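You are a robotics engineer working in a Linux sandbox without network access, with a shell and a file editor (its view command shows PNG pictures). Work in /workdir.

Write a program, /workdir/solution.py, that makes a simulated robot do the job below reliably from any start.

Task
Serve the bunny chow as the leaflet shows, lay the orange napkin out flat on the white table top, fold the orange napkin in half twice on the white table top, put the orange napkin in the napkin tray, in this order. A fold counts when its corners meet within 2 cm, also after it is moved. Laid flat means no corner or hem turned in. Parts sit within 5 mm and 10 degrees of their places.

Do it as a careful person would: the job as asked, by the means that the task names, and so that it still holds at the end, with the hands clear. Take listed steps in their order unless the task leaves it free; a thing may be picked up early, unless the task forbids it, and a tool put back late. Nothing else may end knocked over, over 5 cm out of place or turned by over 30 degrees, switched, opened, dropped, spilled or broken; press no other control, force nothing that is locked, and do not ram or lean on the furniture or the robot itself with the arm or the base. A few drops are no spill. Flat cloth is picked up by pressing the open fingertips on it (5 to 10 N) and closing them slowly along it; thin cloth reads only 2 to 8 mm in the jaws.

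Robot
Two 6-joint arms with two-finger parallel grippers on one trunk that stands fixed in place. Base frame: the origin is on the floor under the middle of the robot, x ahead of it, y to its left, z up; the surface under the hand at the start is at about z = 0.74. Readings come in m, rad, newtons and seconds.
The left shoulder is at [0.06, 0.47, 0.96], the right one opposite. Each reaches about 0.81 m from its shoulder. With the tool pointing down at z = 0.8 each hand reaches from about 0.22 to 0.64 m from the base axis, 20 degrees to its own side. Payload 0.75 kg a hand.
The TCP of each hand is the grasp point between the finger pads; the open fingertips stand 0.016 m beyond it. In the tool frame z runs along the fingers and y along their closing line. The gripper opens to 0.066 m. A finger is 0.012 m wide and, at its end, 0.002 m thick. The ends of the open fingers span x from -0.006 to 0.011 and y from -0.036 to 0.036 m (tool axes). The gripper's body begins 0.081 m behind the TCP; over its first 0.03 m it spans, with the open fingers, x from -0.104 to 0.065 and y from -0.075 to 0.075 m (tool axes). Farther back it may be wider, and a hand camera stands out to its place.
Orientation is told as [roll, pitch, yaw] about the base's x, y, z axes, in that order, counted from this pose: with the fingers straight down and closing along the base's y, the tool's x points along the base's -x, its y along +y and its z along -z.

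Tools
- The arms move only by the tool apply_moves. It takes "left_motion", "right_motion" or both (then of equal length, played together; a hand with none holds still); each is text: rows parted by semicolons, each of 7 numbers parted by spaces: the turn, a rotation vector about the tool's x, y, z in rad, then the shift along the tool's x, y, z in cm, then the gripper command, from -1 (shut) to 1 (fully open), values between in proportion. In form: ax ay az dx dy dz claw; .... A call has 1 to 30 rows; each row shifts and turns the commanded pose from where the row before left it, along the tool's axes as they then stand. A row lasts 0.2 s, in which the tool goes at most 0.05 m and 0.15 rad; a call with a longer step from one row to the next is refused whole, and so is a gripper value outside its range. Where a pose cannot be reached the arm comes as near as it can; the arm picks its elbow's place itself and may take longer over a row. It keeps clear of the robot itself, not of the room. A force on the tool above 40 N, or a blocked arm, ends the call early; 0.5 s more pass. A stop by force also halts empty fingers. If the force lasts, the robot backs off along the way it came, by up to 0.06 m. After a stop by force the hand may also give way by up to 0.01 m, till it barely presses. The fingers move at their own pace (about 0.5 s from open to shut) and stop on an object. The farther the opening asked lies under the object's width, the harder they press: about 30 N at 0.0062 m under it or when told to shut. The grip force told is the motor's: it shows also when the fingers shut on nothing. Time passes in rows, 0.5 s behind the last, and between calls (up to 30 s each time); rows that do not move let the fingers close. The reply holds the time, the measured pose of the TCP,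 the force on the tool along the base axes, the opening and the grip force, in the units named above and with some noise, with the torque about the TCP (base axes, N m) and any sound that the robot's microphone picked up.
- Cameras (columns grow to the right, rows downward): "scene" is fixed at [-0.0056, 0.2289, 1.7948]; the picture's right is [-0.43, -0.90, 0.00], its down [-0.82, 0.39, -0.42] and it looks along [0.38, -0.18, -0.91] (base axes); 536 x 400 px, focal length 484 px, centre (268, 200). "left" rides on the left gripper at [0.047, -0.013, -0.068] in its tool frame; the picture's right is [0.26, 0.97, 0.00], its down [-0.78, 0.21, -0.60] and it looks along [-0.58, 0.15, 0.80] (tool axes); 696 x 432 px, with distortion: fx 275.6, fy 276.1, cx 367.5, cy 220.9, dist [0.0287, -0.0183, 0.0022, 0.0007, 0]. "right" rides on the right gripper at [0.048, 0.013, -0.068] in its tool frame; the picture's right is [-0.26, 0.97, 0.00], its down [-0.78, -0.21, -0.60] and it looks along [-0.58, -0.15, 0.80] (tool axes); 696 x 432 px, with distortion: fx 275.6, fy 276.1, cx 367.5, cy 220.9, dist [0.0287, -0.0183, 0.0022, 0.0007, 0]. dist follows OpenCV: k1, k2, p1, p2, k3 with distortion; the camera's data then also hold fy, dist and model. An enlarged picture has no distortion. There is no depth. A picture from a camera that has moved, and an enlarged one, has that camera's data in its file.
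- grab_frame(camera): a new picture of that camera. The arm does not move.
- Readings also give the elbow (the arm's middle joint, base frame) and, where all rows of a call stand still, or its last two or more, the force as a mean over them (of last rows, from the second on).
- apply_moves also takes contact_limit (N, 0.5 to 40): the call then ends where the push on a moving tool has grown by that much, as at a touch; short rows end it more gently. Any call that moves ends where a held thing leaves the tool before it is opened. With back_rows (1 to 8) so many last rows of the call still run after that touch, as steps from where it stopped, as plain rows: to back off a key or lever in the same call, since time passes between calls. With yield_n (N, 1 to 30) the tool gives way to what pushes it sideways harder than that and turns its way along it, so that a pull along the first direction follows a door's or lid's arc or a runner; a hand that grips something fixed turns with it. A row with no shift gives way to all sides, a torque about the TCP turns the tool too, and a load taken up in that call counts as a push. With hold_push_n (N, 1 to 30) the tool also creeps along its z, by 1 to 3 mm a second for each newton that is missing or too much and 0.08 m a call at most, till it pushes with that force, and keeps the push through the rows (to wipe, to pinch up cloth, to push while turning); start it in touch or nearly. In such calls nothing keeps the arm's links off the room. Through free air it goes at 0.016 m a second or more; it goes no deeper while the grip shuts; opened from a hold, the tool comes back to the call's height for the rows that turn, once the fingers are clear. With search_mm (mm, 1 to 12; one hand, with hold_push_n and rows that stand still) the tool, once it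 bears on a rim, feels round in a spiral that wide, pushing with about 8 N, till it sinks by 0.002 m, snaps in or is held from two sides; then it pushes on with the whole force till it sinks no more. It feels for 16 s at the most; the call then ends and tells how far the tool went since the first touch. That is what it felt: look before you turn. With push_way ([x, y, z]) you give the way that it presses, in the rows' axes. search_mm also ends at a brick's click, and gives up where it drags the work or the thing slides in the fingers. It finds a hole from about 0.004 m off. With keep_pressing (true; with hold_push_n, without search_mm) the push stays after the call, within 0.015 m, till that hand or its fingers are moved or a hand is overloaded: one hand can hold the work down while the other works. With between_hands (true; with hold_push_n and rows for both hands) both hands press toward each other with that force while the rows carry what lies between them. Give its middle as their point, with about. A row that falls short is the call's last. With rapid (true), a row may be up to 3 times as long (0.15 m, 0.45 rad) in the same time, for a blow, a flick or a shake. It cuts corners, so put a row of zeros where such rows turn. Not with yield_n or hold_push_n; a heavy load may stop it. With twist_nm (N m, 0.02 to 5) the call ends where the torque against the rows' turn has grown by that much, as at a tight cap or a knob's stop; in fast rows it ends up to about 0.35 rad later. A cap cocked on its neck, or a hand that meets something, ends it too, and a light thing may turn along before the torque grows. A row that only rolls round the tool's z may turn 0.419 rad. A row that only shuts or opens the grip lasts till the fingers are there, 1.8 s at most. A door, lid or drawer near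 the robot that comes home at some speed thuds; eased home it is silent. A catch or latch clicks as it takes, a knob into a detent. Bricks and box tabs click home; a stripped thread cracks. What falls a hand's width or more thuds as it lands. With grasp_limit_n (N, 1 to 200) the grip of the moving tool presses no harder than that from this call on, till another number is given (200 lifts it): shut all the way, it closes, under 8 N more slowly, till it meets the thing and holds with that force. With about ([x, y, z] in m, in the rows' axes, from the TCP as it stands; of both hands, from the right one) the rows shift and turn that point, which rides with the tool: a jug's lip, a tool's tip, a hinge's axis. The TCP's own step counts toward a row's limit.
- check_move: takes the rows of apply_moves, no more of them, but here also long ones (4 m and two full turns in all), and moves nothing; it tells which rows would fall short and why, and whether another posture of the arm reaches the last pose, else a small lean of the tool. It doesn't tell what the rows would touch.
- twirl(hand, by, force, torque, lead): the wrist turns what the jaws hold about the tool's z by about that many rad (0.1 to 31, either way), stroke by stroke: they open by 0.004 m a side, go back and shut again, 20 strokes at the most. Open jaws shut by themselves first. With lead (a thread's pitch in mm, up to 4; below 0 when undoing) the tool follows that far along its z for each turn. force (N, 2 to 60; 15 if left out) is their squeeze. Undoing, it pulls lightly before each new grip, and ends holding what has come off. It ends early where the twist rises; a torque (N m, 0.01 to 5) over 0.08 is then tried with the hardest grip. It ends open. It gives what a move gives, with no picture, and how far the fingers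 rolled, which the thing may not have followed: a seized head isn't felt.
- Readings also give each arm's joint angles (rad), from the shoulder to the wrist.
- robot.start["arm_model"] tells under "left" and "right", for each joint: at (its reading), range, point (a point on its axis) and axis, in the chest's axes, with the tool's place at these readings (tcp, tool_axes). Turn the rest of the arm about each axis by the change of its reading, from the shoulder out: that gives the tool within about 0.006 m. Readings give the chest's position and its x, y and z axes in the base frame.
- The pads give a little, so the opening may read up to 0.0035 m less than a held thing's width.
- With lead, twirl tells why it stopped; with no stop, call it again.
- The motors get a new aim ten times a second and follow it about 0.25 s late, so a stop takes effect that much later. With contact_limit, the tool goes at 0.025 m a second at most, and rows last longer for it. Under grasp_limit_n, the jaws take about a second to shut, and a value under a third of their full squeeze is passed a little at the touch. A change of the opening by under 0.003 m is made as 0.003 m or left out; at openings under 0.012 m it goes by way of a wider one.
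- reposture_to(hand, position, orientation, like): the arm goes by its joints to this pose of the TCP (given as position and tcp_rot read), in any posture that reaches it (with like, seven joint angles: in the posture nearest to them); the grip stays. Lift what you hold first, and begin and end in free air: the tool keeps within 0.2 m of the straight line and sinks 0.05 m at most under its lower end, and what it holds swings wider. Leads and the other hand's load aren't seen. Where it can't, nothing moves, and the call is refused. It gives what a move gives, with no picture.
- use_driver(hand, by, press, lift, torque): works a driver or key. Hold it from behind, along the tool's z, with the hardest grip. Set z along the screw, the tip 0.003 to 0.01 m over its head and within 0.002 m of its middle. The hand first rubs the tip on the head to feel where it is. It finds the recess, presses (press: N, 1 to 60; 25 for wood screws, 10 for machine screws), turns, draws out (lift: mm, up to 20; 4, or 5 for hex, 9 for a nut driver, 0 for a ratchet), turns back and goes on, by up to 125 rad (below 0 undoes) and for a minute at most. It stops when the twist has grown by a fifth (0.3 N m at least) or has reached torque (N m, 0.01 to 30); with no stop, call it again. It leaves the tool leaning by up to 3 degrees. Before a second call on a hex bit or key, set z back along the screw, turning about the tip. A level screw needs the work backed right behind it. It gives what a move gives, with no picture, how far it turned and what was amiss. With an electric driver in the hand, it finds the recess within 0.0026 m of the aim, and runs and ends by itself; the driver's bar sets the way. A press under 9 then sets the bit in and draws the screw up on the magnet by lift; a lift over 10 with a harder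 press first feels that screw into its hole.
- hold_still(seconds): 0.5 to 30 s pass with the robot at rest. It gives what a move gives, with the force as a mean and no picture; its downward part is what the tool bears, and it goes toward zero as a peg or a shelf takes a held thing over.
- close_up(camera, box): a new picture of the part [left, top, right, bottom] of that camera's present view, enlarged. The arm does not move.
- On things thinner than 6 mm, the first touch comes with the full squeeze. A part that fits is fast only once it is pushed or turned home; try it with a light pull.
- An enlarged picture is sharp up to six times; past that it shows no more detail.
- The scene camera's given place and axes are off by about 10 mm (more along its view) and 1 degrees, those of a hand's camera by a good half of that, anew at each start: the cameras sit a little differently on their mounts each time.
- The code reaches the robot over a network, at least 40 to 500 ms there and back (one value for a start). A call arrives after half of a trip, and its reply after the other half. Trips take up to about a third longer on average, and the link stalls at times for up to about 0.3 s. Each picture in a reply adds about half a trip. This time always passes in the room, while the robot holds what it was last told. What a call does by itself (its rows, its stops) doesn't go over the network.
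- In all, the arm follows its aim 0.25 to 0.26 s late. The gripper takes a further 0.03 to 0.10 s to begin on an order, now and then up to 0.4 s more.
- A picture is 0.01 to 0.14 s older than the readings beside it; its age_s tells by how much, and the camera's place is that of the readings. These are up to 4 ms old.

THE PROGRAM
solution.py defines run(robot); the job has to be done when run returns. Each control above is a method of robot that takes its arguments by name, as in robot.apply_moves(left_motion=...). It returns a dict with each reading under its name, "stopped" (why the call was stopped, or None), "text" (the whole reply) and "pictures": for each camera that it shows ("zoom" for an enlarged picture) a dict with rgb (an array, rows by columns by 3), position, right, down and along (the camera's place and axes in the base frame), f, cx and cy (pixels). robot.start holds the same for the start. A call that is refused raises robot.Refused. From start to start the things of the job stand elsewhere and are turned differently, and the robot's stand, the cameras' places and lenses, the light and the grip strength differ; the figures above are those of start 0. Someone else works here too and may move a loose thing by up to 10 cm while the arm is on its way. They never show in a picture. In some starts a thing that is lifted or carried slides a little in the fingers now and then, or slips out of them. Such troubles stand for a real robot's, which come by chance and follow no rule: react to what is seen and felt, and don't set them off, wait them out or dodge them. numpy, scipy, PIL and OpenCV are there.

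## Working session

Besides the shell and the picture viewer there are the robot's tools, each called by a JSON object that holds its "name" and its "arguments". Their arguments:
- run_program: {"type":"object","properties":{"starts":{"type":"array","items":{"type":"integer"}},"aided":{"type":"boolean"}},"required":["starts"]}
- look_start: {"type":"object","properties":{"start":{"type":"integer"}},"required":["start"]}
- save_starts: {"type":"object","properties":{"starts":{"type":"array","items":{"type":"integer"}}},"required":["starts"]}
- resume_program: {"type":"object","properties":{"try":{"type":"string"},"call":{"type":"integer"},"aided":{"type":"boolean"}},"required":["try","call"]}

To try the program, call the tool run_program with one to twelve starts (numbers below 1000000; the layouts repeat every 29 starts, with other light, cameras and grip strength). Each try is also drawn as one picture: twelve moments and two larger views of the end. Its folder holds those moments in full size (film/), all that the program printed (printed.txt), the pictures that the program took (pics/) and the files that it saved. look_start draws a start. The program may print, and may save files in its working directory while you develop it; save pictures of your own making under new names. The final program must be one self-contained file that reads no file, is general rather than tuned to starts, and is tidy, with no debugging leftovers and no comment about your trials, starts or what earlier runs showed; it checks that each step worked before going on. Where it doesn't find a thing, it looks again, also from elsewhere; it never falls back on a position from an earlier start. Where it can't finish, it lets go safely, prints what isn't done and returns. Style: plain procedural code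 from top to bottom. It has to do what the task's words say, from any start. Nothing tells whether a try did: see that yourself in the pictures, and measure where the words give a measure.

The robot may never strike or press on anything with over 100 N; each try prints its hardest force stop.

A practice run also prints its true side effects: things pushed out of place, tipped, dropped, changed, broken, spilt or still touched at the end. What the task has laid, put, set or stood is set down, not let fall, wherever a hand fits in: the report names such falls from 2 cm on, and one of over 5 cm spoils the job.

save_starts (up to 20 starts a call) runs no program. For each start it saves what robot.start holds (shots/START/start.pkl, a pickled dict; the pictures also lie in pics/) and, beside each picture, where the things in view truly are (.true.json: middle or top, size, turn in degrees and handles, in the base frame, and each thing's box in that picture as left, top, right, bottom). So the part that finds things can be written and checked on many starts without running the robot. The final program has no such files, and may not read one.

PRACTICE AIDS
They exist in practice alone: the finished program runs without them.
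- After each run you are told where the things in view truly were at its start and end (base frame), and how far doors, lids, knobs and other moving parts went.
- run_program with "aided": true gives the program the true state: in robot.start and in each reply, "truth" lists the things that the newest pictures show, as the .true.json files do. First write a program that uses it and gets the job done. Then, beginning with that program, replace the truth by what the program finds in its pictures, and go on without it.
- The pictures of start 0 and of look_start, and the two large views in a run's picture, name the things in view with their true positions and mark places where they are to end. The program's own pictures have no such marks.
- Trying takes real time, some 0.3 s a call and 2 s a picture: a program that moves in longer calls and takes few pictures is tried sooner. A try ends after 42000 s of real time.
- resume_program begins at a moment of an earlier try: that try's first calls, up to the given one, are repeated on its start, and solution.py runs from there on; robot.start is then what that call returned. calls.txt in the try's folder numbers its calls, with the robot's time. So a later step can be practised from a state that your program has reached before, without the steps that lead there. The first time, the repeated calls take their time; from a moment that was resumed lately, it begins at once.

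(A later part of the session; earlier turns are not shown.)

```bash
cd /workdir && cat src/p4_room.py src/p6_board.py dev_hooks.py ex.py e10.py e13.py e16.py build.sh show.sh
```

```text
# ---------------------------------------------------------------- keeping clear

# The hand's body as boxes of (x from, x to, half y, back from, back to), counted from the fingertips.
HAND_BOXES = ((-0.04, 0.028, 0.078, 0.088, 0.122), (0.028, 0.062, 0.024, 0.085, 0.11),
              (-0.12, -0.04, 0.027, 0.11, 0.155), (-0.043, 0.025, 0.04, 0.13, 0.21))
DECK_FRONT, DECK_TOP = 0.165, 0.89


def hand_points(opening):
    """Points on the hand's surface in the tool's axes, the fingers' ends left out."""
    points = [(x, sign * (opening / 2 + y), -back) for back in (0.008, 0.018, 0.03, 0.045, 0.06, 0.075)
              for x in (-0.005 - 0.4 * back, 0.0, 0.005 + 0.26 * back)
              for y in (0.09 * back, 0.002 + min(0.42 * back, 0.028)) for sign in (-1, 1)]
    for low, high, half, *backs in HAND_BOXES:
        points += [(x, y, -back) for x in np.linspace(low, high, 3) for y in np.linspace(-half, half, 2 + int(half / 0.015))
                   for back in backs]
    return np.array(points)


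def clearance(poses, points, skip=()):
    """For each pose, how near these points of the hand come to anything."""
    points = poses[..., None, :3] + points @ np.swapaxes(attitude(poses), -1, -2)
    gaps = [points[..., 2] - TABLE + 0.012, np.maximum(points[..., 0] - DECK_FRONT + 0.01, points[..., 2] - DECK_TOP)]
    gaps += [np.maximum(*distance_to(name, points)) for name in PLACE if name in SIZE and name not in skip]
    if "leaflet" in PLACE:
        aside = np.abs(own_frame(PLACE["leaflet"], points)[..., 1]) - LEAFLET_HALF
        gaps.append(np.max([0.9 * before_leaflet(points), aside, points[..., 2] - TABLE - LEAFLET_HEIGHT], 0) - 0.004)
    return np.min(gaps, 0).min(-1)


def unwound(hand, poses):
    """These poses, with each yaw on the turn that the wrist can take."""
    poses, outward = np.array(poses, float), bearing(hand, poses)
    poses[..., 5] = outward + wrap(poses[..., 5] - outward)
    return poses


def strain(hand, poses):
    """0 where the arm is at ease, rising to 1 near its limits and to 100 beyond them."""
    q = joints_for(hand, poses)
    room = np.minimum(q - JOINT_LOW, JOINT_HIGH - q).min(-1)
    return np.where(reachable(hand, poses), np.maximum(np.clip(1 - room / 0.2, 0, 1), np.clip(2 - q[..., 2] / 0.4, 0, 1)), 100.0)


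def backed(poses, by):
    """These poses, drawn back along the fingers."""
    poses = np.array(poses, float)
    poses[..., :3] -= by * attitude(poses)[..., 2]
    return poses


def combinations(*choices):
    return np.stack(np.meshgrid(*choices, indexing="ij"), -1).reshape(-1, len(choices))


def travel(hand, goal, opening=None, load=None, skip=(), pace=0.03):
    """Go to a pose over whatever lies between; load holds points of what the hand carries."""
    start = ARM[hand]["goal"]
    points = np.vstack([hand_points(OPENING if load is None else gap(hand)), [[0, 0, 0]] if load is None else load])
    best = (-1.0, None)
    for height, pull in combinations(max(start[2], goal[2]) + np.arange(0, 0.15, 0.015), [0.0, 0.1]):
        first, last = np.r_[start[:2], height, start[3:]], np.r_[goal[:2], height, goal[3:]]
        middle = (first + last) / 2
        middle[0] = max(middle[0] - pull, min(middle[0], 0.32))
        room = clearance(np.vstack([np.linspace(first, middle, 12)[1:], np.linspace(middle, last, 12)[:-1]]), points, skip).min()
        if room > best[0] + 0.003:
            best = (room, [first, middle, last, goal] if pull else [first, last, goal])
        if room > 0.028:
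            break
    return glide({hand: best[1]}, pace, opening)


def park(hand):
    if length(ARM[hand]["goal"] - rest_pose(hand)) > 0.01:
        travel(hand, rest_pose(hand))


def view_pose(hand, target, distance, yaw=None):
    """A clear pose from which the hand's camera looks down on this point as steeply as it can."""
    target = at_height(target, TABLE)
    yaw = bearing(hand, target) / 2 if yaw is None else yaw
    angles = combinations([-0.3, 0.0, 0.3], np.arange(-0.7, 0.55, 0.1), yaw + np.arange(-1.2, 1.3, 0.3))
    poses = unwound(hand, aim_camera(hand, target, distance, angles))
    eyes, _ = camera_at(hand, poses[:, :3], attitude(poses), ARM[hand]["fault"])
    cost = (length(unit(eyes - target)[:, :2]) * 3 + np.abs(angles[:, 0]) + np.abs(angles[:, 2] - yaw) * 0.4 + strain(hand, poses)
            + 50 * (clearance(poses, hand_points(OPENING)) < 0.035) + 50 * (poses[:, 2] < TABLE + 0.09))
    return poses[cost.argmin()]


def nearer_hand(point):
    return "left" if point[1] > 0.05 else "right"


def look_at(hand, target, distance, **carrying):
    park(other(hand))
    travel(hand, view_pose(hand, target, distance), **(carrying or {"opening": OPENING}))
    return look(hand)


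# ---------------------------------------------------------------- touching down

def push_felt(hand):
    return JOB["reply"][hand + "_wrist_force"][2] - ARM[hand]["idle"]


def lower(poses, heights):
    """Come down to these poses through these heights, noting at the first what force is felt in free air."""
    for step, height in enumerate(heights):
        creep({hand: raised(pose, height) for hand, pose in poses.items()}, pace=0.012)
        if not step:
            for hand in poses:
                ARM[hand]["idle"] = JOB["reply"][hand + "_wrist_force"][2]


def press(hands, force, deepest=0.004):
    """Lean the shoulders on until the hands push down with this force, or have sunk that far below their goals."""
    for _ in range(8):
        weak = [hand for hand in hands if push_felt(hand) < force - 1 and where(hand)[2] > ARM[hand]["goal"][2] - deepest]
        if not weak:
            return
        for hand in weak:
            ARM[hand]["lead"][1] += np.clip((force - push_felt(hand)) / 700, 0.002, 0.012)
        play({hand: [np.r_[ARM[hand]["goal"], ARM[hand]["opening"]]] * 2 for hand in weak})


# ---------------------------------------------------------------- making room for the napkin

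NAPKIN = 0.298


def napkin_spot():
    """The middle of the place where the napkin is to be spread: before the leaflet, beside the tray."""
    x = JOB["edge"] + 0.195
    if "leaflet" in PLACE:
        x = min(x, PLACE["leaflet"][0] - 0.18)
    return np.array([max(x, 0.37), min(0.03, outline("tray")[:, 1].min() - 0.19)])


def see_board():
    """Measure the board, looking farther around where it has been moved."""
    hand = nearer_hand(PLACE["board"])
    for distance, reach in ((0.3, 0.04), (0.36, 0.14)):
        view = look_at(hand, PLACE["board"], distance)
        if measure(view, "board", 0.0) or measure(view, "board", reach):
            return True
    return False


def push_poses(hand, sign):
    """Leaning poses with both fingertips at the side of the board from which it is pushed to the left (1) or right (-1)."""
    yaw = PLACE["board"][2]
    push = sign * np.pi / 2 + wrap(yaw - sign * np.pi / 2, np.pi / 2)
    touch = PLACE["board"][:2] - SIZE["board"][int(abs(np.cos(push - yaw)) < 0.7)] * way(push)
    return unwound(hand, [[*touch, TABLE + 0.007, 0.0, -lean * np.cos(flip), push + flip]
                          for lean in np.arange(0.2, 1.05, 0.1) for flip in (0.0, np.pi)])


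def slide_board(y):
    """Push the board, with what is on it, sideways to this y.  True once it is seen there."""
    for _ in range(6):
        if not see_board():
            return False
        stroke = np.clip(y - PLACE["board"][1], -0.06, 0.06)
        print('   slide', PLACE['board'], y)
        if abs(stroke) < 0.012:
            return True
        sign, plans = np.sign(stroke), []
        before, after = np.array([0, -0.014 * sign, 0, 0, 0, 0]), np.array([0, stroke, 0, 0, 0, 0])
        for hand in HANDS:
            poses = push_poses(hand, sign)
            cost = (awkwardness(hand, poses, np.full(len(poses), OPENING), ["board", "heap"]) + np.abs(poses[:, 4])
                    + strain(hand, poses + before) + strain(hand, poses + after))
            plans.append((cost.min(), hand, cost.argmin()))
        cost, hand, choice = min(plans)
        if cost > 100:
            return False
        planned = push_poses(hand, sign)[choice]
        print('   push', hand, planned, cost)
        park(other(hand))
        travel(hand, raised(planned + before, 0.06), OPENING)
        measure(look(hand), "board", 0.14)
        pose = push_poses(hand, sign)[choice]
        if length(pose[:2] - planned[:2]) < 0.015:
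            lower({hand: pose + before}, [0.03, 0.012, 0.0])
            creep({hand: pose + after}, pace=0.005)
            glide({hand: [pose + after + before, raised(pose + after + before, 0.07)]}, pace=0.012)
            renew_aim(hand)
            settle("board", PLACE["board"] + after[:3])
    return False


def make_room():
    """Push the board to the right until the napkin has room beside it."""
    excess = outline("board")[:, 1].max() - (JOB["spot"][1] - 0.195)
    return excess < 0.012 or slide_board(PLACE["board"][1] - excess)


# ---- development hooks
import pickle as _pk, time as _time, copy as _copy, os as _os
np.set_printoptions(precision=4, suppress=True, linewidth=170)
_LOG = []
_DEV = dict(calls=0, n=0, truth={})
_mv = make_view
def make_view(hand, picture):
    v = _mv(hand, picture)
    _LOG.append(dict(hand=hand, picture=picture, reply={k: x for k, x in JOB['reply'].items() if k != 'pictures'}, arm=_copy.deepcopy(ARM), place=_copy.deepcopy(PLACE), level=dict(LEVEL), tag=JOB.get('tag'), truth=_copy.deepcopy(_DEV['truth']), call=_DEV['calls']))
    v['n'] = len(_LOG) - 1
    return v
class _Proxy:
    def __init__(s, r):
        s.r = r; s.start = r.start; s.Refused = r.Refused; s.note(r.start)
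    def note(s, reply):
        for t in reply.get('truth', []): _DEV['truth'][t['name']] = t
    def __getattr__(s, k):
        f = getattr(s.r, k)
        def g(**a):
            r = f(**a); _DEV['calls'] += 1; s.note(r)
            if k == 'apply_moves' and (r['stopped'] or any(' hand' in q for q in r)): print('   [%d] stop:' % _DEV['calls'], r['stopped'], [(q, r[q]) for q in r if ' hand' in q])
            return r
        return g
_begin = begin
def begin(robot):
    _begin(_Proxy(robot))
def truth(name):
    for k, t in _DEV['truth'].items():
        if name in k and 'centre' in t: return t
def checkpoint(tag):
    print('checkpoint', tag, 'call', _DEV['calls'], 'time', JOB['reply']['time'])
    _pk.dump(dict(arm=ARM, place=PLACE, level=LEVEL, dev=_DEV, job={k: v for k, v in JOB.items() if k != 'robot'}), open('ck_%s.pkl' % tag, 'wb'))
def restore(robot, run, tag):
    d = _pk.load(open('/workdir/runs/%s/ck_%s.pkl' % (run, tag), 'rb'))
    ARM.update(d['arm']); [a.setdefault('trail', TRAIL.copy()) for a in ARM.values()]; PLACE.update(d['place']); LEVEL.update(d.get('level', {})); JOB.update(d['job']); _DEV.update(d['dev']); JOB['robot'] = _Proxy(robot)
def dump():
    _pk.dump(dict(log=_LOG, jl=_JL, arm=ARM, place=PLACE, start=JOB['robot'].start, job={k: v for k, v in JOB.items() if k not in ('robot', 'reply')}), open('log.pkl', 'wb'))
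def st(tag='', hands=HANDS):
    r = JOB['reply']
    print(tag, 't', r['time'], *['%s %s F%s gap %.4f g%.0f' % (h[0], where(h).round(4), r[h + '_wrist_force'], gap(h), r[h + '_grasp_force']) for h in hands])
def snap(name, cam='scene', at=None, rad=0.3):
    r = JOB['robot']
    if cam == 'scene' and at is not None:
        if 'scene' not in _DEV: _DEV['scene'] = {k: v for k, v in r.grab_frame(camera='scene')['pictures']['scene'].items() if k != 'rgb'}
        p = _DEV['scene']; l = (np.asarray(at) - p['position']) @ camera_axes(p); u, v = l[:2] / l[2] * p['f'] + [p['cx'], p['cy']]; s = rad * p['f'] / l[2]
        p = r.close_up(camera='scene', box=[int(max(0, u - s * 1.34)), int(max(0, v - s)), int(min(536, u + s * 1.34)), int(min(400, v + s))])['pictures']['zoom']
    elif cam == 'scene': p = r.grab_frame(camera=cam)['pictures'][cam]
    else: p = r.grab_frame(camera=cam)['pictures'][cam]; make_view(cam, p)
    _DEV['n'] += 1
    cv2.imwrite('x%02d_%s.png' % (_DEV['n'], name), p['rgb'][..., ::-1])
def nap(tag=''):
    n = truth('orange napkin'); C = np.array(n['own_corners'])
    print(tag, 'nap', n['own_corners'], n['lies_open'], n['top_z'], np.round([np.linalg.norm(C[a] - C[(a + 1) % 4]) for a in range(4)], 3), {k: v for k, v in n.items() if k not in ('own_corners', 'lies_open', 'top_z', 'box', 'name', 'corners', 'centre')}); return C
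def topmap(name, views, c, rad=.22, marks=()):
    pts = at_height(grid(np.asarray(c[:2]) - rad, np.asarray(c[:2]) + rad, rad / 320), TABLE)
    im = np.dstack([from_above(views, [np.where(v['free'], v['rgb'][..., k] / v['white'][k] * 200, np.nan).astype(np.float32) for v in views], pts) for k in (2, 1, 0)])
    im = np.ascontiguousarray(np.clip(np.nan_to_num(im), 0, 255).astype(np.uint8)[::-1, ::-1])
    px = lambda p: (int((c[1] + rad - p[1]) * 320 / rad), int((c[0] + rad - p[0]) * 320 / rad))
    for x in np.arange(0, .9, .1):
        for y in np.arange(-.7, .8, .1): cv2.drawMarker(im, px((x, y)), (255, 0, 0), 0, 7)
    cv2.putText(im, '%.2f %.2f' % tuple(c[:2]), (500, 630), 0, .6, (255, 0, 0), 2)
    t = truth('orange napkin')
    for i, p in enumerate(t['own_corners'] if t else []): cv2.circle(im, px(p), 3, (0, 255, 0), -1); cv2.putText(im, str(i), px(p), 0, .6, (0, 160, 0), 2)
    for p in marks: cv2.circle(im, px(p), 5, (255, 0, 255), 1)
    _DEV['n'] += 1; cv2.imwrite('x%02d_%s.png' % (_DEV['n'], name), im)
_NM={'loaf':'curry','plug':'plug','spoon':'spoon','chutney':'chutney','carrot':'carrot','raita':'raita'}
def seat_truth(n):
    b,t=truth('board'),truth(_NM[n]);B=np.r_[b['centre'][:2],np.radians(b['yaw'])]
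    print('   TRUE',n,((own_frame(B,np.array(t['centre']))-SEATS[n][:2])*1e3).round(1),'yaw',round(np.degrees(wrap(np.radians(t['yaw'])-B[2],PERIOD.get(n,1e-9)))),'tilt',t['tilt'],t['foot_top_z'])
_JL = []
_play0 = play
def play(paths, **o):
    q0 = {h: (inverse(h, *ARM[h]['aim']), read_joints(h)) for h in paths}
    cm = {h: joints_for(h, np.asarray(p)[:, :6]) + ARM[h]['lead'] for h, p in paths.items()}
    r = _play0(paths, **o)
    for h in paths: _JL.append(dict(hand=h, c0=q0[h][0], q0=q0[h][1], cmd=cm[h], q=read_joints(h), ok=r, o=o, call=_DEV['calls'], tag=JOB.get('tag'), F=JOB['reply'][h + '_wrist_force'], gap=gap(h)))
    return r
import builtins as _b
def say(*a): _b.print(*a); print(*a)
def print(*a, **k):
    with open('dev.txt', 'a') as f: _b.print(*a, **k, file=f)
def aim_truth(view, name, hold):
    t = truth(_NM[name]); tip, tool = view['tool']; mid = tip + tool @ (hold[0] + hold[1] @ [0, 0, SIZE[name][3] / 2])
    base = truth('curry') if name == 'plug' else truth('board'); est = PLACE['loaf' if name == 'plug' else 'board']
    if t and base: print('   EST-TRUE held', ((mid - t['centre']) * 1e3).round(1), 'base', ((est[:2] - base['centre'][:2]) * 1e3).round(1), 'yaw %.0f' % np.degrees(where(view['hand'])[5]))
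def resume(robot, base, tag):
    restore(robot, base + '_' + _os.getcwd().split('_')[-1], tag); _DEV['n'] = 0
def nap(tag=''):
    n = truth('orange napkin'); C = np.array(n['own_corners'])
    print(tag, ' '.join('%d,%d,%d' % (c[0] * 1e3, c[1] * 1e3, round(c[2] * 1e3 - 740)) for c in C), 'open', n['lies_open'], 'top', round(n['top_z'] * 1e3 - 740), 'd01,12,23,30,02,13', [int(round(1000*np.linalg.norm(C[a] - C[b]))) for a,b in ((0,1),(1,2),(2,3),(3,0),(0,2),(1,3))]); return C
def top(name='top'):
    vs=see_napkin();nap(name);Q=spread_corners(vs);topmap(name,vs,cloth_box()[:2],marks=Q[:,:2]);print('   Q',Q[:,3].round(2),(length(Q[:,:2]-np.roll(Q[:,:2],1,0))*1e3).round(),'area %.3f'%(cv2.contourArea((JOB['cloth']*1e3).astype(np.float32))/298**2));return vs,Q
def serve_all(robot):
    begin(robot)
    for h in HANDS: ARM[h]['drifted']=True; renew_aim(h)
    vs=survey(0.0) or survey(0.03)
    find_things(vs[:6]);print('edge',JOB['edge'],_DEV['truth'].get('white table top'))
    JOB['home']=PLACE['board'].copy()
    draw_out_board()
    for k,n in enumerate(SEATS):
        JOB['tag']=n
        r=serve(n);print(n,r,JOB['reply']['time'])
        if not r: break
        JOB['done'].append(n)
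    checkpoint('served');say(JOB['done'],_DEV['calls'])
def run(robot):
    try:
        serve_all(robot)
        JOB['tag']='room';JOB['spot']=napkin_spot();print('spot',JOB['spot'])
        say('room',make_room(),JOB['spot'])
        for n in SEATS: seat_truth(n)
        checkpoint('room');JOB['tag']='heap'
        c=JOB['cloth'].mean(0)
        vs=[look_at('left',c+[d,0],.33) for d in (-.07,.07)]
        topmap('heap',vs,c);say(_DEV['calls'])
    finally: dump()
def run(robot):
    resume(robot,'052','room')
    try:
        JOB['tag']='heap';JOB['spot']=spot=napkin_spot();make_room();print('spot',spot)
        for _ in range(3):
            vs=see_napkin();C=corner_pair(vs);nap();topmap('heap',vs,JOB['cloth'].mean(0),marks=[c[:2] for c in C.values()])
            cost={h:corner_pose(h,C[h])[1] for h in HANDS};print(C,cost,len(vs))
            if max(cost.values())<3: break
            c=C['right'];stroke(c[:2]+.02*way(c[2]),.1*unit(ARM['right']['shoulder'][:2]+[.15,0]-c[:2]))
        checkpoint('heap')
        if take_corners(C):
            checkpoint('held');hang_and_lay()
        top();checkpoint('laid');say(_DEV['calls'])
    finally: dump()
def run(robot):
    resume(robot,'059','flat')
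    try:
        vs,Q=top()
        first_fold(Q);nap();vs,Q=top();checkpoint('f1')
        second_fold(Q);nap();vs,Q=top();checkpoint('f2')
    finally: dump()
#!/bin/bash
# build.sh [experiment file]: concatenates the sources into solution.py
cd /workdir
if [ -n "$1" ]; then cat src/p*.py dev_hooks.py "$@" > solution.py; else cat src/p*.py > solution.py; fi
cat src/p*.py > lib.py; python3 -m py_compile solution.py
#!/bin/bash
# show.sh N: dev.txt of the newest N runs, and a montage with one row for each
cd /workdir; R=$(ls -d runs/* | tail -$1); for r in $R; do echo "== $r"; cat $r/dev.txt | cut -c1-${4:-230}; done
python3 - "${2:-330}" "${3:-x*}" $R <<'P'
import sys,cv2,numpy as np,glob
H=int(sys.argv[1]);rows=[]
for r in sys.argv[3:]:
    ims=[]
    for f in sorted(glob.glob(r+'/'+sys.argv[2]+'.png')):
        i=cv2.imread(f);i=cv2.resize(i,(int(H*i.shape[1]/i.shape[0]),H),interpolation=cv2.INTER_AREA);cv2.putText(i,r.split('start')[1]+':'+f.split('/')[-1][1:-4],(2,14),0,.5,(0,120,0),2);ims.append(i)
    rows+=ims
L=[[]]
for i in rows:
    if sum(k.shape[1] for k in L[-1])+i.shape[1]>2000: L.append([])
    L[-1].append(i)
L=[np.hstack(l) for l in L];W=max(r.shape[1] for r in L)
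cv2.imwrite('v/a.png',np.vstack([np.pad(r,((0,0),(0,W-r.shape[1]),(0,0))) for r in L]))
P
```

```bash
cd /workdir && cat src/p5_serve.py
```

```text
# ---------------------------------------------------------------- finding things

def find_cloth(views, low, high, step=0.003):
    """The outline of the largest piece of orange cloth in this area."""
    points = at_height(grid(low, high, step), TABLE + 0.002)
    mask = np.nan_to_num(from_above(views, [likeness(view, "cloth") for view in views], points)) > 0.5
    for name in PLACE:
        if name in PATCH:
            mask &= distance_to(name, points)[0] > 0
    mask = cv2.morphologyEx(mask.astype(np.uint8), cv2.MORPH_OPEN, np.ones((3, 3), np.uint8))
    loops = cv2.findContours(mask, cv2.RETR_EXTERNAL, cv2.CHAIN_APPROX_NONE)[0]
    loop = max(loops, key=cv2.contourArea, default=None)
    if loop is None or cv2.contourArea(loop) * step ** 2 < 0.007:
        return None
    return points[loop[:, 0, 1], loop[:, 0, 0], :2]


def find_table_edge(views):
    """Where the table top begins, on the robot's side."""
    points = at_height(grid((0.1, -0.4), (0.45, 0.4), 0.003), TABLE)
    share = np.nan_to_num(from_above(views, [likeness(view, "table") for view in views], points)).mean(1)
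    return points[np.argmax(share > 0.6 * share.max()), 0, 0]


def find_things(views):
    """Find the leaflet, the table's edge, the loose parts and the napkin in pictures of the whole table."""
    if "leaflet" not in PLACE:
        place, score = find_leaflet(views)
        if score > 0.25:
            PLACE["leaflet"] = place
    JOB["edge"] = find_table_edge(views)
    loose = [name for name in SEATS if name not in JOB["done"]]
    for name in loose:
        PLACE.pop(name, None)
        LEVEL.pop(name, None)
    for name in loose:
        place, score = spot(views, name, (0.15, -0.75), (0.75, 0.4), avoid=[thing for thing in PLACE if thing in PATCH])
        if score > 0.35:
            PLACE[name] = place
    JOB["cloth"] = find_cloth(views, (0.15, -0.4), (0.8, 0.7))
    if JOB["cloth"] is not None:
        PLACE["heap"] = np.r_[JOB["cloth"].mean(0), 0.0]


def look_for(name):
    """Search for a part that is not where it was: first around there, then all over the table."""
    if name in PLACE:
        view = look_at(nearer_hand(PLACE[name]), PLACE[name], 0.3)
        measure(view, "board", 0.0)
        for level in (0.0, BOARD_TOP):
            LEVEL[name] = level
            if measure(view, name, 0.14, tilt=0.1) and (distance_to("board", at_height(PLACE[name], 0.0))[0] < 0) == (level > 0):
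                return True
    for shift in (0.03, -0.04):
        for hand in HANDS:
            travel(hand, overview_poses(hand, shift * SIDE[hand])[0])
        find_things(overview(HANDS, shift))
        if name in PLACE and measure(look_at(nearer_hand(PLACE[name]), PLACE[name], 0.22), name, 0.04):
            return True
    return False


# ---------------------------------------------------------------- planning the grasps

GRIP = {"loaf": 9, "plug": 6, "chutney": 20, "carrot": 20, "raita": 20, "spoon": 20}
BREAD = ("loaf", "plug")
HOVER = 0.05


def seat_of(name):
    """Where a part belongs, as [x, y, yaw]; the plug goes by the loaf that it closes."""
    if name == "plug":
        return PLACE["loaf"]
    return np.r_[laid(SEATS[name][:2], PLACE["board"]), PLACE["board"][2]]


def grasps_of(name):
    """Ways to hold a part, as rows of the hand's pose in the part's frame and the width held."""
    pitches, across = np.arange(-0.8, 0.81, 0.1), [-np.pi / 2, np.pi / 2]
    if name == "loaf":
        return combinations([0], [0], [0.04], [-0.07, 0, 0.07], pitches, across, [0.058])
    if name == "plug":
        return np.vstack([combinations([0], [0], [0.0155], [-0.12, 0, 0.12], pitches, yaws, [width])
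                          for yaws, width in ((across, 0.04), ([0, np.pi], 0.056))])
    if name == "spoon":
        return np.vstack([combinations([-0.04, -0.028, -0.015, 0.0], [0], [0.0028 + 0.01 * roll ** 2], [roll], pitches, [0, np.pi], [0.011])
                          for roll in (-0.4, -0.3, -0.15, 0, 0.15, 0.3, 0.4)])
    return combinations([0], [0], [0.017], [0], pitches, np.arange(24) * np.pi / 12, [0.0415])


def wide_enough(width):
    return np.minimum(OPENING, width + np.where(width < 0.02, 0.013, 0.02))


def holding_poses(hand, grasps, places, level):
    xy = places[..., :2] + grasps[..., :1] * way(places[..., 2])
    angles = grasps[..., 3:6] + places[..., 2:] * [0, 0, 1]
    return unwound(hand, np.concatenate([at_height(xy, TABLE + level + grasps[..., 2]), angles], -1))


def awkwardness(hand, poses, openings, skip):
    """The cost of working at these poses: 100 or more where they are out of reach or touch something."""
    cost = np.maximum(strain(hand, poses), strain(hand, backed(poses, HOVER)) / 2) + strain(hand, raised(poses, HOVER)) // 100 * 2
    cost[cost >= 50] = 200.0
    for opening in np.unique(openings):
        these = (cost < 50) & (openings == opening)
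        room = np.minimum(*(clearance(p[these], hand_points(opening), skip) for p in (poses, backed(poses, 0.025))))
        cost[these] += np.clip(1 - room / 0.014, 0, 9) ** 2 * 6 + 100 * (room < 0)
    return cost


def seat_choices(name):
    """Rows of the turns about the vertical, and about the spoon's handle, that a part may have over its seat."""
    turns = np.arange(0, 2 * np.pi, PERIOD.get(name, np.pi / 12))
    return combinations(turns, np.arange(-0.4, 0.41, 0.1) if name == "spoon" else [0.0])


def seat_costs(hand, name, grasps):
    """For each of these grasps and each seat choice, the cost of putting the part in its seat."""
    costs = []
    for yaw, roll in seat_choices(name):
        poses = holding_poses(hand, grasps, seat_of(name) + [0, 0, yaw], SEATS[name][2] + 0.004 * (name == "spoon"))
        poses[:, 3] += roll * np.cos(grasps[:, 5])
        costs.append(awkwardness(hand, poses, grasps[:, 6] + 0.007, (name, "board") + ("loaf",) * (name == "plug")) + 5 * abs(roll))
    return np.array(costs).T


def lean_costs(hand, grasps):
    return 6 * np.abs(grasps[:, 3]) + 2 * np.abs(grasps[:, 4]) + (hand == "left") + (grasps[:, 6] == 0.056)


def pick_choices(hand, name):
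    """The best grasps for a part where it lies, and their costs."""
    grasps, level = grasps_of(name), LEVEL.get(name, 0.0)
    under = ["board"] * (level > 0) + ["loaf"] * (level > 0.03)
    poses = holding_poses(hand, grasps, PLACE[name], level)
    cost = awkwardness(hand, poses, wide_enough(grasps[:, 6]), [name] + under) + lean_costs(hand, grasps)
    best = np.argsort(cost)[:60]
    return grasps[best], cost[best]


def plan_part(name):
    """The cost, hand and grasp of the best way to take a part straight to its seat."""
    plans = []
    for hand in HANDS:
        grasps, cost = pick_choices(hand, name)
        cost = cost + seat_costs(hand, name, grasps).min(1)
        plans.append((cost.min(), hand, grasps[cost.argmin()], None))
    return min(plans, key=lambda plan: plan[0])


def plan_relay(name):
    """The cost, hand, grasp and free place for a part that must be put down and taken anew on its way."""
    steps = np.arange(-0.175, 0.18, 0.025)
    places = PLACE[name] + combinations(steps, steps, np.arange(12) * np.pi / 6)
    points = at_height(places[:, None, :2] + np.linspace(-1, 1, 3)[:, None] * SIZE[name][0] * way(places[:, None, 2]), TABLE)
    room = [distance_to(thing, points)[0] for thing in PLACE if thing in SIZE and thing != name] + [points[..., 0] - JOB["edge"]]
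    if JOB["cloth"] is not None:
        room.append(length(points[..., None, :2] - JOB["cloth"][::4]).min(-1))
    room = np.min(room, axis=(0, 2)) - SIZE[name][1]
    places, onward = places[room > 0.015], []
    for hand in HANDS:
        grasps = grasps_of(name)[grasps_of(name)[:, 5] < np.pi + 0.1]
        cost = seat_costs(hand, name, grasps).min(1) + lean_costs(hand, grasps)
        onward += [cost[i] + 2 * strain(hand, holding_poses(hand, grasps[i], places, 0.0)) for i in np.argsort(cost)[:40]]
    onward = np.min(onward, 0) + 60 * np.maximum(0.05 - room[room > 0.015], 0)
    plans = [(200.0, None, None, None)]
    for hand in HANDS:
        for grasp, cost in list(zip(*pick_choices(hand, name)))[:8]:
            few = np.argsort(onward + strain(hand, holding_poses(hand, grasp, places, 0.0)))[:30]
            poses = holding_poses(hand, grasp, places[few], 0.0)
            cost = cost + onward[few] + awkwardness(hand, poses, np.full(len(few), grasp[6] + 0.01), [name])
            plans.append((cost.min(), hand, grasp, places[few[cost.argmin()]]))
    return min(plans, key=lambda plan: plan[0])


# ---------------------------------------------------------------- serving

def draw_out_board():
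    """If a seat lies too near the robot's deck, grip the board between two hollows and draw it out a little."""
    start = PLACE["board"]
    for pull in (0.0, 0.015, 0.03, 0.042):
        PLACE["board"] = start + [pull, 0, 0]
        upright = {name: grasps_of(name)[np.abs(grasps_of(name)[:, 3:5]).sum(1) < 0.01] for name in ("loaf", "chutney", "spoon")}
        if all(min(seat_costs(hand, name, grasps[:12]).min() for hand in HANDS) < 1.2 for name, grasps in upright.items()):
            break
    PLACE["board"] = start
    if not pull:
        return
    hand = "right"
    measure(look_at(hand, start, 0.3), "board", 0.14)
    pairs = np.array([(seat_of(a)[:2], seat_of(b)[:2]) for a in DISHES for b in DISHES if a != b])
    poses = unwound(hand, np.c_[at_height(pairs.mean(1), TABLE + 0.0105), np.zeros((6, 2)), heading(pairs[:, 0] - pairs[:, 1]) + np.pi / 2])
    pose = poses[(awkwardness(hand, poses, np.full(6, 0.056), ["board"]) - poses[:, 0]).argmin()]
    travel(hand, raised(pose, 0.04), 0.056)
    lower({hand: pose}, [0.02, 0.008, 0.0])
    set_opening([hand], 0.0, grasp_limit_n=25)
    set_opening([hand], 0.0)
    print('   board grip', gap(hand), pull)
    creep({hand: pose + [pull, 0, 0, 0, 0, 0]}, pace=0.005)
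    let_go(hand, 0.04)
    measure(look_at(hand, start + [pull, 0, 0], 0.3), "board", 0.06)
    print('   board', PLACE['board'] - start)


def let_go(hand, width):
    """Open the fingers and draw back; where they catch in a hollow, ease them out of it first."""
    opening, start = min(OPENING, width + 0.008), where(hand)
    for rise in (0.005, 0.01, 0.015):
        set_opening([hand], opening, 2)
        if gap(hand) < opening - 0.003:
            set_opening([hand], opening, 2)
        if gap(hand) > opening - 0.003:
            break
        print('   CAUGHT', gap(hand))
        set_opening([hand], 0.0)
        creep({hand: raised(start, rise)})
    else:
        set_opening([hand], opening, 2)
    glide({hand: backed(ARM[hand]["goal"], HOVER + 0.02)}, pace=0.012)
    renew_aim(hand)


def pick_up(name, hand, grasp):
    """Take a part with this grasp.  Gives its origin and axes in the tool's frame, or None."""
    level, above = LEVEL.get(name, 0.0), SIZE[name][3] - grasp[2]
    planned = holding_poses(hand, grasp, PLACE[name], level)
    park(other(hand))
    travel(hand, backed(planned, HOVER + above), OPENING)
    fit = measure(look(hand), name, 0.03, tilt=0.1 if level and name != "plug" else 0.008)
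    if not fit:
        look_for(name)
        return None
    pose = holding_poses(hand, grasp, PLACE[name], level)
    if length(pose[:2] - planned[:2]) > 0.015 or abs(pose[5] - planned[5]) > 0.25:
        return None
    if level:
        pose[:2] += fit["axes"][:2, 2] * (grasp[2] + above / 2)
        pose[2] = max(pose[2], TABLE + BOARD_TOP + 0.001)
    glide({hand: backed(pose, above + 0.024)}, pace=0.012, opening=wide_enough(grasp[6]))
    for back in (above + 0.012, above / 4 + 0.003, 0.0):
        creep({hand: backed(pose, back)})
    trim([hand], 0.002, 2)
    set_opening([hand], 0.0, grasp_limit_n=GRIP[name])
    set_opening([hand], 0.0)
    print('   grip', name, hand, grasp.round(2), gap(hand), JOB['reply'][hand + '_grasp_force'], ((where(hand) - pose) * 1e3).round(1)[:3])
    if not grasp[6] * (0.7 if name in BREAD else 1.0) - 0.004 < gap(hand) < grasp[6] + 0.005:
        let_go(hand, grasp[6])
        return None
    now = where(hand)
    origin, axes = attitude(now).T @ (body_of(name)[1] - now[:3]), attitude(now).T @ fit["axes"]
    origin[1] = -grasp[2] * axes[1, 2]
    LEVEL.pop(name, None)
    glide({hand: raised(pose, 0.035)}, pace=0.012)
    return None if has_lost(hand, name, grasp) else (origin, axes)


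def pose_for(hand, hold, place, level, roll=0.0):
    """The hand's pose at which what it holds is at this place."""
    axes, pivot = turn(2, place[2]) @ turn(0, roll), np.array([0, 0, 0.006])
    tool = axes @ hold[1].T
    return make_pose(hand, at_height(place, TABLE + level) + pivot - axes @ pivot - tool @ hold[0], tool)


def see_held(view, name, hold, width):
    """Fit the part between the fingers, which squash the bread.  Gives its origin and axes in the tool's frame."""
    tip, tool = view["tool"]
    closing = np.abs(hold[1][1])
    squash = 1 - closing ** 2 * (1 - view["gap"] / width) * (name in BREAD)
    fits = [fit_shape(view, lambda eye: edges_of(name, eye / squash) * np.r_[squash, squash, 1, 1, 1],
                      tip + tool @ (hold[0] + shift), tool @ hold[1], np.r_[0.004 - 0.003 * closing, 0.015 + 0.05 * closing],
                      reaches=(16, 10, 6, 4, 3))
            for shift in ([0, 0, 0], [0, 0, 0.007], [0.005, 0, 0], [-0.005, 0, 0])]
    fit = max(fits, key=lambda fit: fit["met"] * (1.15 if fit is fits[0] else 1))
    print('   held', name, fit['met'], round(fit['share'], 2), ((tool.T @ (fit["origin"] - tip) - hold[0]) * 1e3).round(1), np.degrees(spin_of(tool.T @ fit['axes'] @ hold[1].T)).round(1))
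    return (tool.T @ (fit["origin"] - tip), tool.T @ fit["axes"]) if fit["share"] > 0.45 and fit["met"] > 20 else hold


def held_body(view, name, hold):
    tip, tool = view["tool"]
    return [(name, tip + tool @ hold[0], tool @ hold[1])]


def load_of(name, hold):
    """What travel() has to know of a held part."""
    points = np.vstack([at_height(loop[::4], z) for rings in BODIES[name] for loop, z in rings])
    return dict(load=hold[0] + points @ hold[1].T, skip=[name], pace=0.025)


def has_lost(hand, name, grasp):
    """True if the part has left the fingers; it is then thought to lie under them."""
    if gap(hand) > grasp[6] / 2:
        return False
    print('   LOST', name, where(hand))
    PLACE[name] = np.r_[where(hand)[:2], PLACE[name][2]]
    glide({hand: raised(where(hand), 0.03)})
    renew_aim(hand)
    look_for(name)
    return True


def wiggle(hand):
    """Circle the fingertips from the wrist, so that a part that rests on the rim of its seat slips in."""
    pose, steps = ARM[hand]["goal"], np.arange(1, 19)
    arm = attitude(pose)[:, 2] * (WRIST + TIP[2])
    swings = [spin(at_height(size * way(angle), 0.0)) for size, angle in zip(np.interp(steps, [0, 9, 16, 18], [0.012, 0.028, 0.028, 0]), steps * 0.85)]
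    play({hand: [np.r_[make_pose(hand, pose[:3] + swing @ arm - arm, swing @ attitude(pose)), 0.0] for swing in swings]})


def see_board_past(hand, name, hold):
    """Measure the board, looking past the part in the hand."""
    for aside in (0.12, -0.12, 0.0):
        view = look_at(hand, PLACE["board"][:2] + [0, aside], 0.28, **load_of(name, hold))
        held = held_body(view, name, hold)
        fit = measure(view, "board", 0.0, held) or measure(view, "board", 0.14, held)
        if fit:
            return fit
    return None


def aim_at_seat(name, hand, grasp, hold):
    """Carry the held part over its seat and aim it by sight.  Gives the pose in which it
    will sit, its turn there and how it lies in the hand, or None if it is lost on the way."""
    seen = None
    for _ in range(3):
        yaw, roll = seat_choices(name)[seat_costs(hand, name, grasp[None])[0].argmin()]
        planned = pose_for(hand, hold, seat_of(name) + [0, 0, yaw], SEATS[name][2], roll)
        travel(hand, raised(planned, 0.035 if name == "plug" else 0.05), **load_of(name, hold))
        if has_lost(hand, name, grasp):
            return None
        view = look(hand)
        hold = see_held(view, name, hold, grasp[6])
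        seen = measure(view, "board", 0.0, held_body(view, name, hold)) or seen
        if name == "plug":
            seen = measure(view, "loaf", 0.0, held_body(view, name, hold)) or seen
        pose = pose_for(hand, hold, seat_of(name) + [0, 0, yaw], SEATS[name][2], roll)
        print('   aim', ((pose - planned) * 1e3).round(1), seen and (seen['met'], round(float(seen['share']), 2))); aim_truth(view, name, hold)
        if not seen:
            seen = see_board_past(hand, name, hold)
        elif length(pose[:2] - planned[:2]) < 0.015:
            break
    # The fingertips stay above the rim of the seat.
    pose[2] = max(pose[2], TABLE + (SEATS["loaf"][2] + SIZE["loaf"][3] + 0.005 if name == "plug" else BOARD_TOP))
    return pose, yaw, hold


def went_in(name, hand, grasp, hold, pose):
    """Ease the held part into its seat.  False if it is felt or seen to catch on the rim."""
    for height in (0.006, 0.0015):
        creep({hand: raised(pose, height)})
    if name != "plug":
        press([hand], 3.0, 0.007)
        print('   pressed', ((where(hand) - pose) * 1e3).round(1)[:3], round(push_felt(hand), 1), end='')
        wiggle(hand)
    print('   end', ((where(hand) - pose) * 1e3).round(1)[:3], round(push_felt(hand), 1))
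    high = where(hand)[2] - pose[2]
    if name == "spoon":
        return creep({hand: raised(where(hand), 0.002)})
    if name in DISHES:
        return high < 0.0035
    origin, axes = see_held(look(hand), name, hold, grasp[6]); seat_truth(name)
    return high < 0.006 and length(spin_of(axes @ hold[1].T)[:2]) < 0.07


def put_in_seat(name, hand, grasp, hold):
    """Set the held part down in its seat, aiming anew where it catches.  False if it is lost on the way."""
    for tries_left in (2, 1, 0):
        aim = aim_at_seat(name, hand, grasp, hold)
        if aim is None:
            return False
        pose, yaw, hold = aim
        lower({hand: pose}, [0.028, 0.02, 0.012])
        trim([hand], 0.0007)
        if has_lost(hand, name, grasp):
            return False
        if went_in(name, hand, grasp, hold, pose) or not tries_left:
            break
        glide({hand: raised(pose, 0.03)}, pace=0.012)
    LEVEL[name], PLACE[name] = SEATS[name][2], seat_of(name) + [0, 0, yaw]
    let_go(hand, grasp[6])
    return True


def put_aside(name, hand, grasp, hold, place):
    pose = pose_for(hand, hold, place, 0.0)
    travel(hand, raised(pose, 0.03), **load_of(name, hold))
    if not has_lost(hand, name, grasp):
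        lower({hand: pose}, [0.012, 0.002])
        press([hand], 2.0, 0.01)
        PLACE[name] = place
        let_go(hand, grasp[6])


def misfit(hand, name):
    """Look at a part on the board.  Under 1 if it sits well in its seat."""
    set_opening([hand], OPENING)
    for distance in (0.0, 0.2, 0.27):
        view = look_at(hand, seat_of(name), distance) if distance else look(hand)
        base = measure(view, "board", distance / 5)
        if name == "plug":
            base = measure(view, "loaf", 0.0)
            PLACE[name][:2] = PLACE["loaf"][:2]
        fit = measure(view, name, 0.0, tilt=0.008 if name == "plug" else 0.15)
        if base and fit:
            turned = wrap(PLACE[name][2] - seat_of(name)[2], PERIOD.get(name, 1e-9))
            high = (fit["origin"][2] - base["origin"][2] - SEATS[name][2]) * (name != "plug")
            print('   seen', (own_frame(seat_of(name), PLACE[name]) * 1e3).round(1), 'yaw %.1f high %.1f tilt %.1f share %.2f' % (np.degrees(turned), high * 1e3, np.degrees(np.arccos(fit['axes'][2, 2])), fit['share']), distance)
            aside, lean = length(PLACE[name][:2] - seat_of(name)[:2]), length(fit["axes"][:2, 2])
            if name == "spoon":
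                return max(aside / 0.0046, abs(turned) / 0.12, high / 0.006, lean / 0.13)
            return max(aside / 0.0035, abs(turned) / 0.1, high / 0.0028, lean / 0.055)
    look_for(name)
    return 9.0


def serve(name):
    """Bring one part to its seat.  True once it is seen to sit there."""
    puts = 0
    for _ in range(12):
        if name not in PLACE and not look_for(name):
            return False
        part, (cost, hand, grasp, place) = name, plan_part(name)
        if cost > 12:
            cost, hand, grasp, place = min(plan_relay(name), (cost + 2, hand, grasp, place), key=lambda plan: plan[0])
        neighbours = [thing for thing in SEATS if thing in PLACE and thing != name and thing not in JOB["done"]]
        if cost > 100 and neighbours:
            part = min(neighbours, key=lambda thing: length(PLACE[thing][:2] - PLACE[name][:2]))
            cost, hand, grasp, place = plan_relay(part)
        if cost > 100:
            return False
        hold = pick_up(part, hand, grasp)
        if hold and place is not None:
            put_aside(part, hand, grasp, hold, place)
        elif hold and put_in_seat(name, hand, grasp, hold):
            puts += 1
            r = misfit(hand, name); seat_truth(name)
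            if r < (1.0 if puts < 3 else 1.8):
                return True
    return False
```

```bash
cd /workdir && ls -d runs/* | tail -12; cat runs/059_start13/dev.txt | cut -c1-220 | head -30; cat lay.py | head -30; grep -n "LEAFLET\|def before_leaflet" -A1 src/p2_sight.py src/p3_survey.py | head -60
```

```text
runs/052_start28
runs/052_start8
runs/052_start9
runs/053_start8
runs/054_start8
runs/055_start8
runs/056_start8
runs/057_start17
runs/058_start13
runs/059_start13
runs/060_start13
runs/061_start13
top 259,147,1 259,-142,1 542,-143,4 540,142,1 open 0.95 top 11 d01,12,23,30,02,13 [289, 283, 285, 281, 405, 400]
   Q [0.32 0.87 0.97 0.78] [286. 284. 286. 284.] area 0.920
   stroke left 0.19881675083751477 [ 0.5252  0.1389  0.74   -0.     -0.15   -0.6022] [ 0.5415  0.1505  0.74   -0.     -0.15   -0.6022]
   stroked [-0.0041 -0.0085  0.0005 -0.0034 -0.0026 -0.0109] 3.8999999999999995
 258,148,1 260,-140,1 548,-141,2 550,150,1 open 0.97 top 10 d01,12,23,30,02,13 [288, 288, 291, 292, 409, 410]
   stroke right 0.4600615227448812 [ 0.5302 -0.132   0.74   -0.075  -0.15    0.6061] [ 0.5449 -0.1455  0.74   -0.15   -0.225   0.6061]
   stroked [-0.0022  0.0096  0.0044  0.0089 -0.0066  0.0146] 1.1999999999999997
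 262,140,1 268,-146,1 558,-148,6 555,144,1 open 0.97 top 6 d01,12,23,30,02,13 [286, 290, 292, 293, 413, 408]
top 262,140,1 268,-146,1 558,-148,6 555,144,1 open 0.97 top 6 d01,12,23,30,02,13 [286, 290, 292, 293, 413, 408]
   Q [0.64 0.79 0.98 0.78] [296. 294. 286. 292.] area 0.943
checkpoint flat call 340 time 503.3
   own left [array([ 0.   , -0.001,  0.   ,  0.19 ]), None]
   own right [None, array([0.   , 0.002, 0.08 , 0.158])]
   touch [(array([ 2.9, -3.6,  2.9]), 8.8), (array([1.1, 2.6, 5.3]), 6.1)] gap [0.0016, 0.0016]
pinched 287,146,1 289,-146,1 547,-152,3 544,143,1 open 0.89 top 20 d01,12,23,30,02,13 [292, 258, 295, 257, 395, 385]
hang 254,156,32 231,-131,28 251,-138,26 254,154,31 open 0.08 top 178 d01,12,23,30,02,13 [288, 21, 292, 2, 294, 286]
down 298,156,1 289,-133,1 300,-140,1 306,157,1 open 0.44 top 27 d01,12,23,30,02,13 [289, 13, 297, 8, 296, 290]
open 298,156,1 284,-131,1 295,-138,1 306,157,1 open 0.46 top 29 d01,12,23,30,02,13 [287, 13, 295, 8, 294, 289]
 301,152,2 297,-138,1 309,-144,1 308,153,1 open 0.48 top 28 d01,12,23,30,02,13 [290, 13, 297, 7, 296, 291]
top 301,152,2 297,-138,1 309,-144,1 308,153,1 open 0.48 top 28 d01,12,23,30,02,13 [290, 13, 297, 7, 296, 291]
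   Q [0.65 0.75 0.53 0.45] [307. 152. 292. 134.] area 0.490
checkpoint f1 call 373 time 578.0
import json,glob,numpy as np
def layout(s):
    d={}
    for f in glob.glob(f'/workdir/shots/{s}/pics/*.true.json'):
        for t in json.load(open(f))['things']: d[t['name']]=t
    return d
src/p2_sight.py:422:LEAFLET_HALF, LEAFLET_HEIGHT, LEAFLET_SLOPE = 0.21, 0.265, 0.45
src/p2_sight.py-423-
--
src/p2_sight.py:425:def before_leaflet(points):
src/p2_sight.py:426:    return LEAFLET_SLOPE * (points[..., 2] - TABLE) - own_frame(PLACE["leaflet"], points)[..., 0]
src/p2_sight.py-427-
--
src/p2_sight.py:434:    return (beyond < 0) & (np.abs(own_frame(PLACE["leaflet"], crossing)[..., 1]) < LEAFLET_HALF + 0.015)
src/p2_sight.py-435-
--
src/p2_sight.py:450:    span = int(2 * LEAFLET_HALF / step)
src/p2_sight.py-451-    for yaw in np.arange(-0.3, 0.3, 0.008):
```

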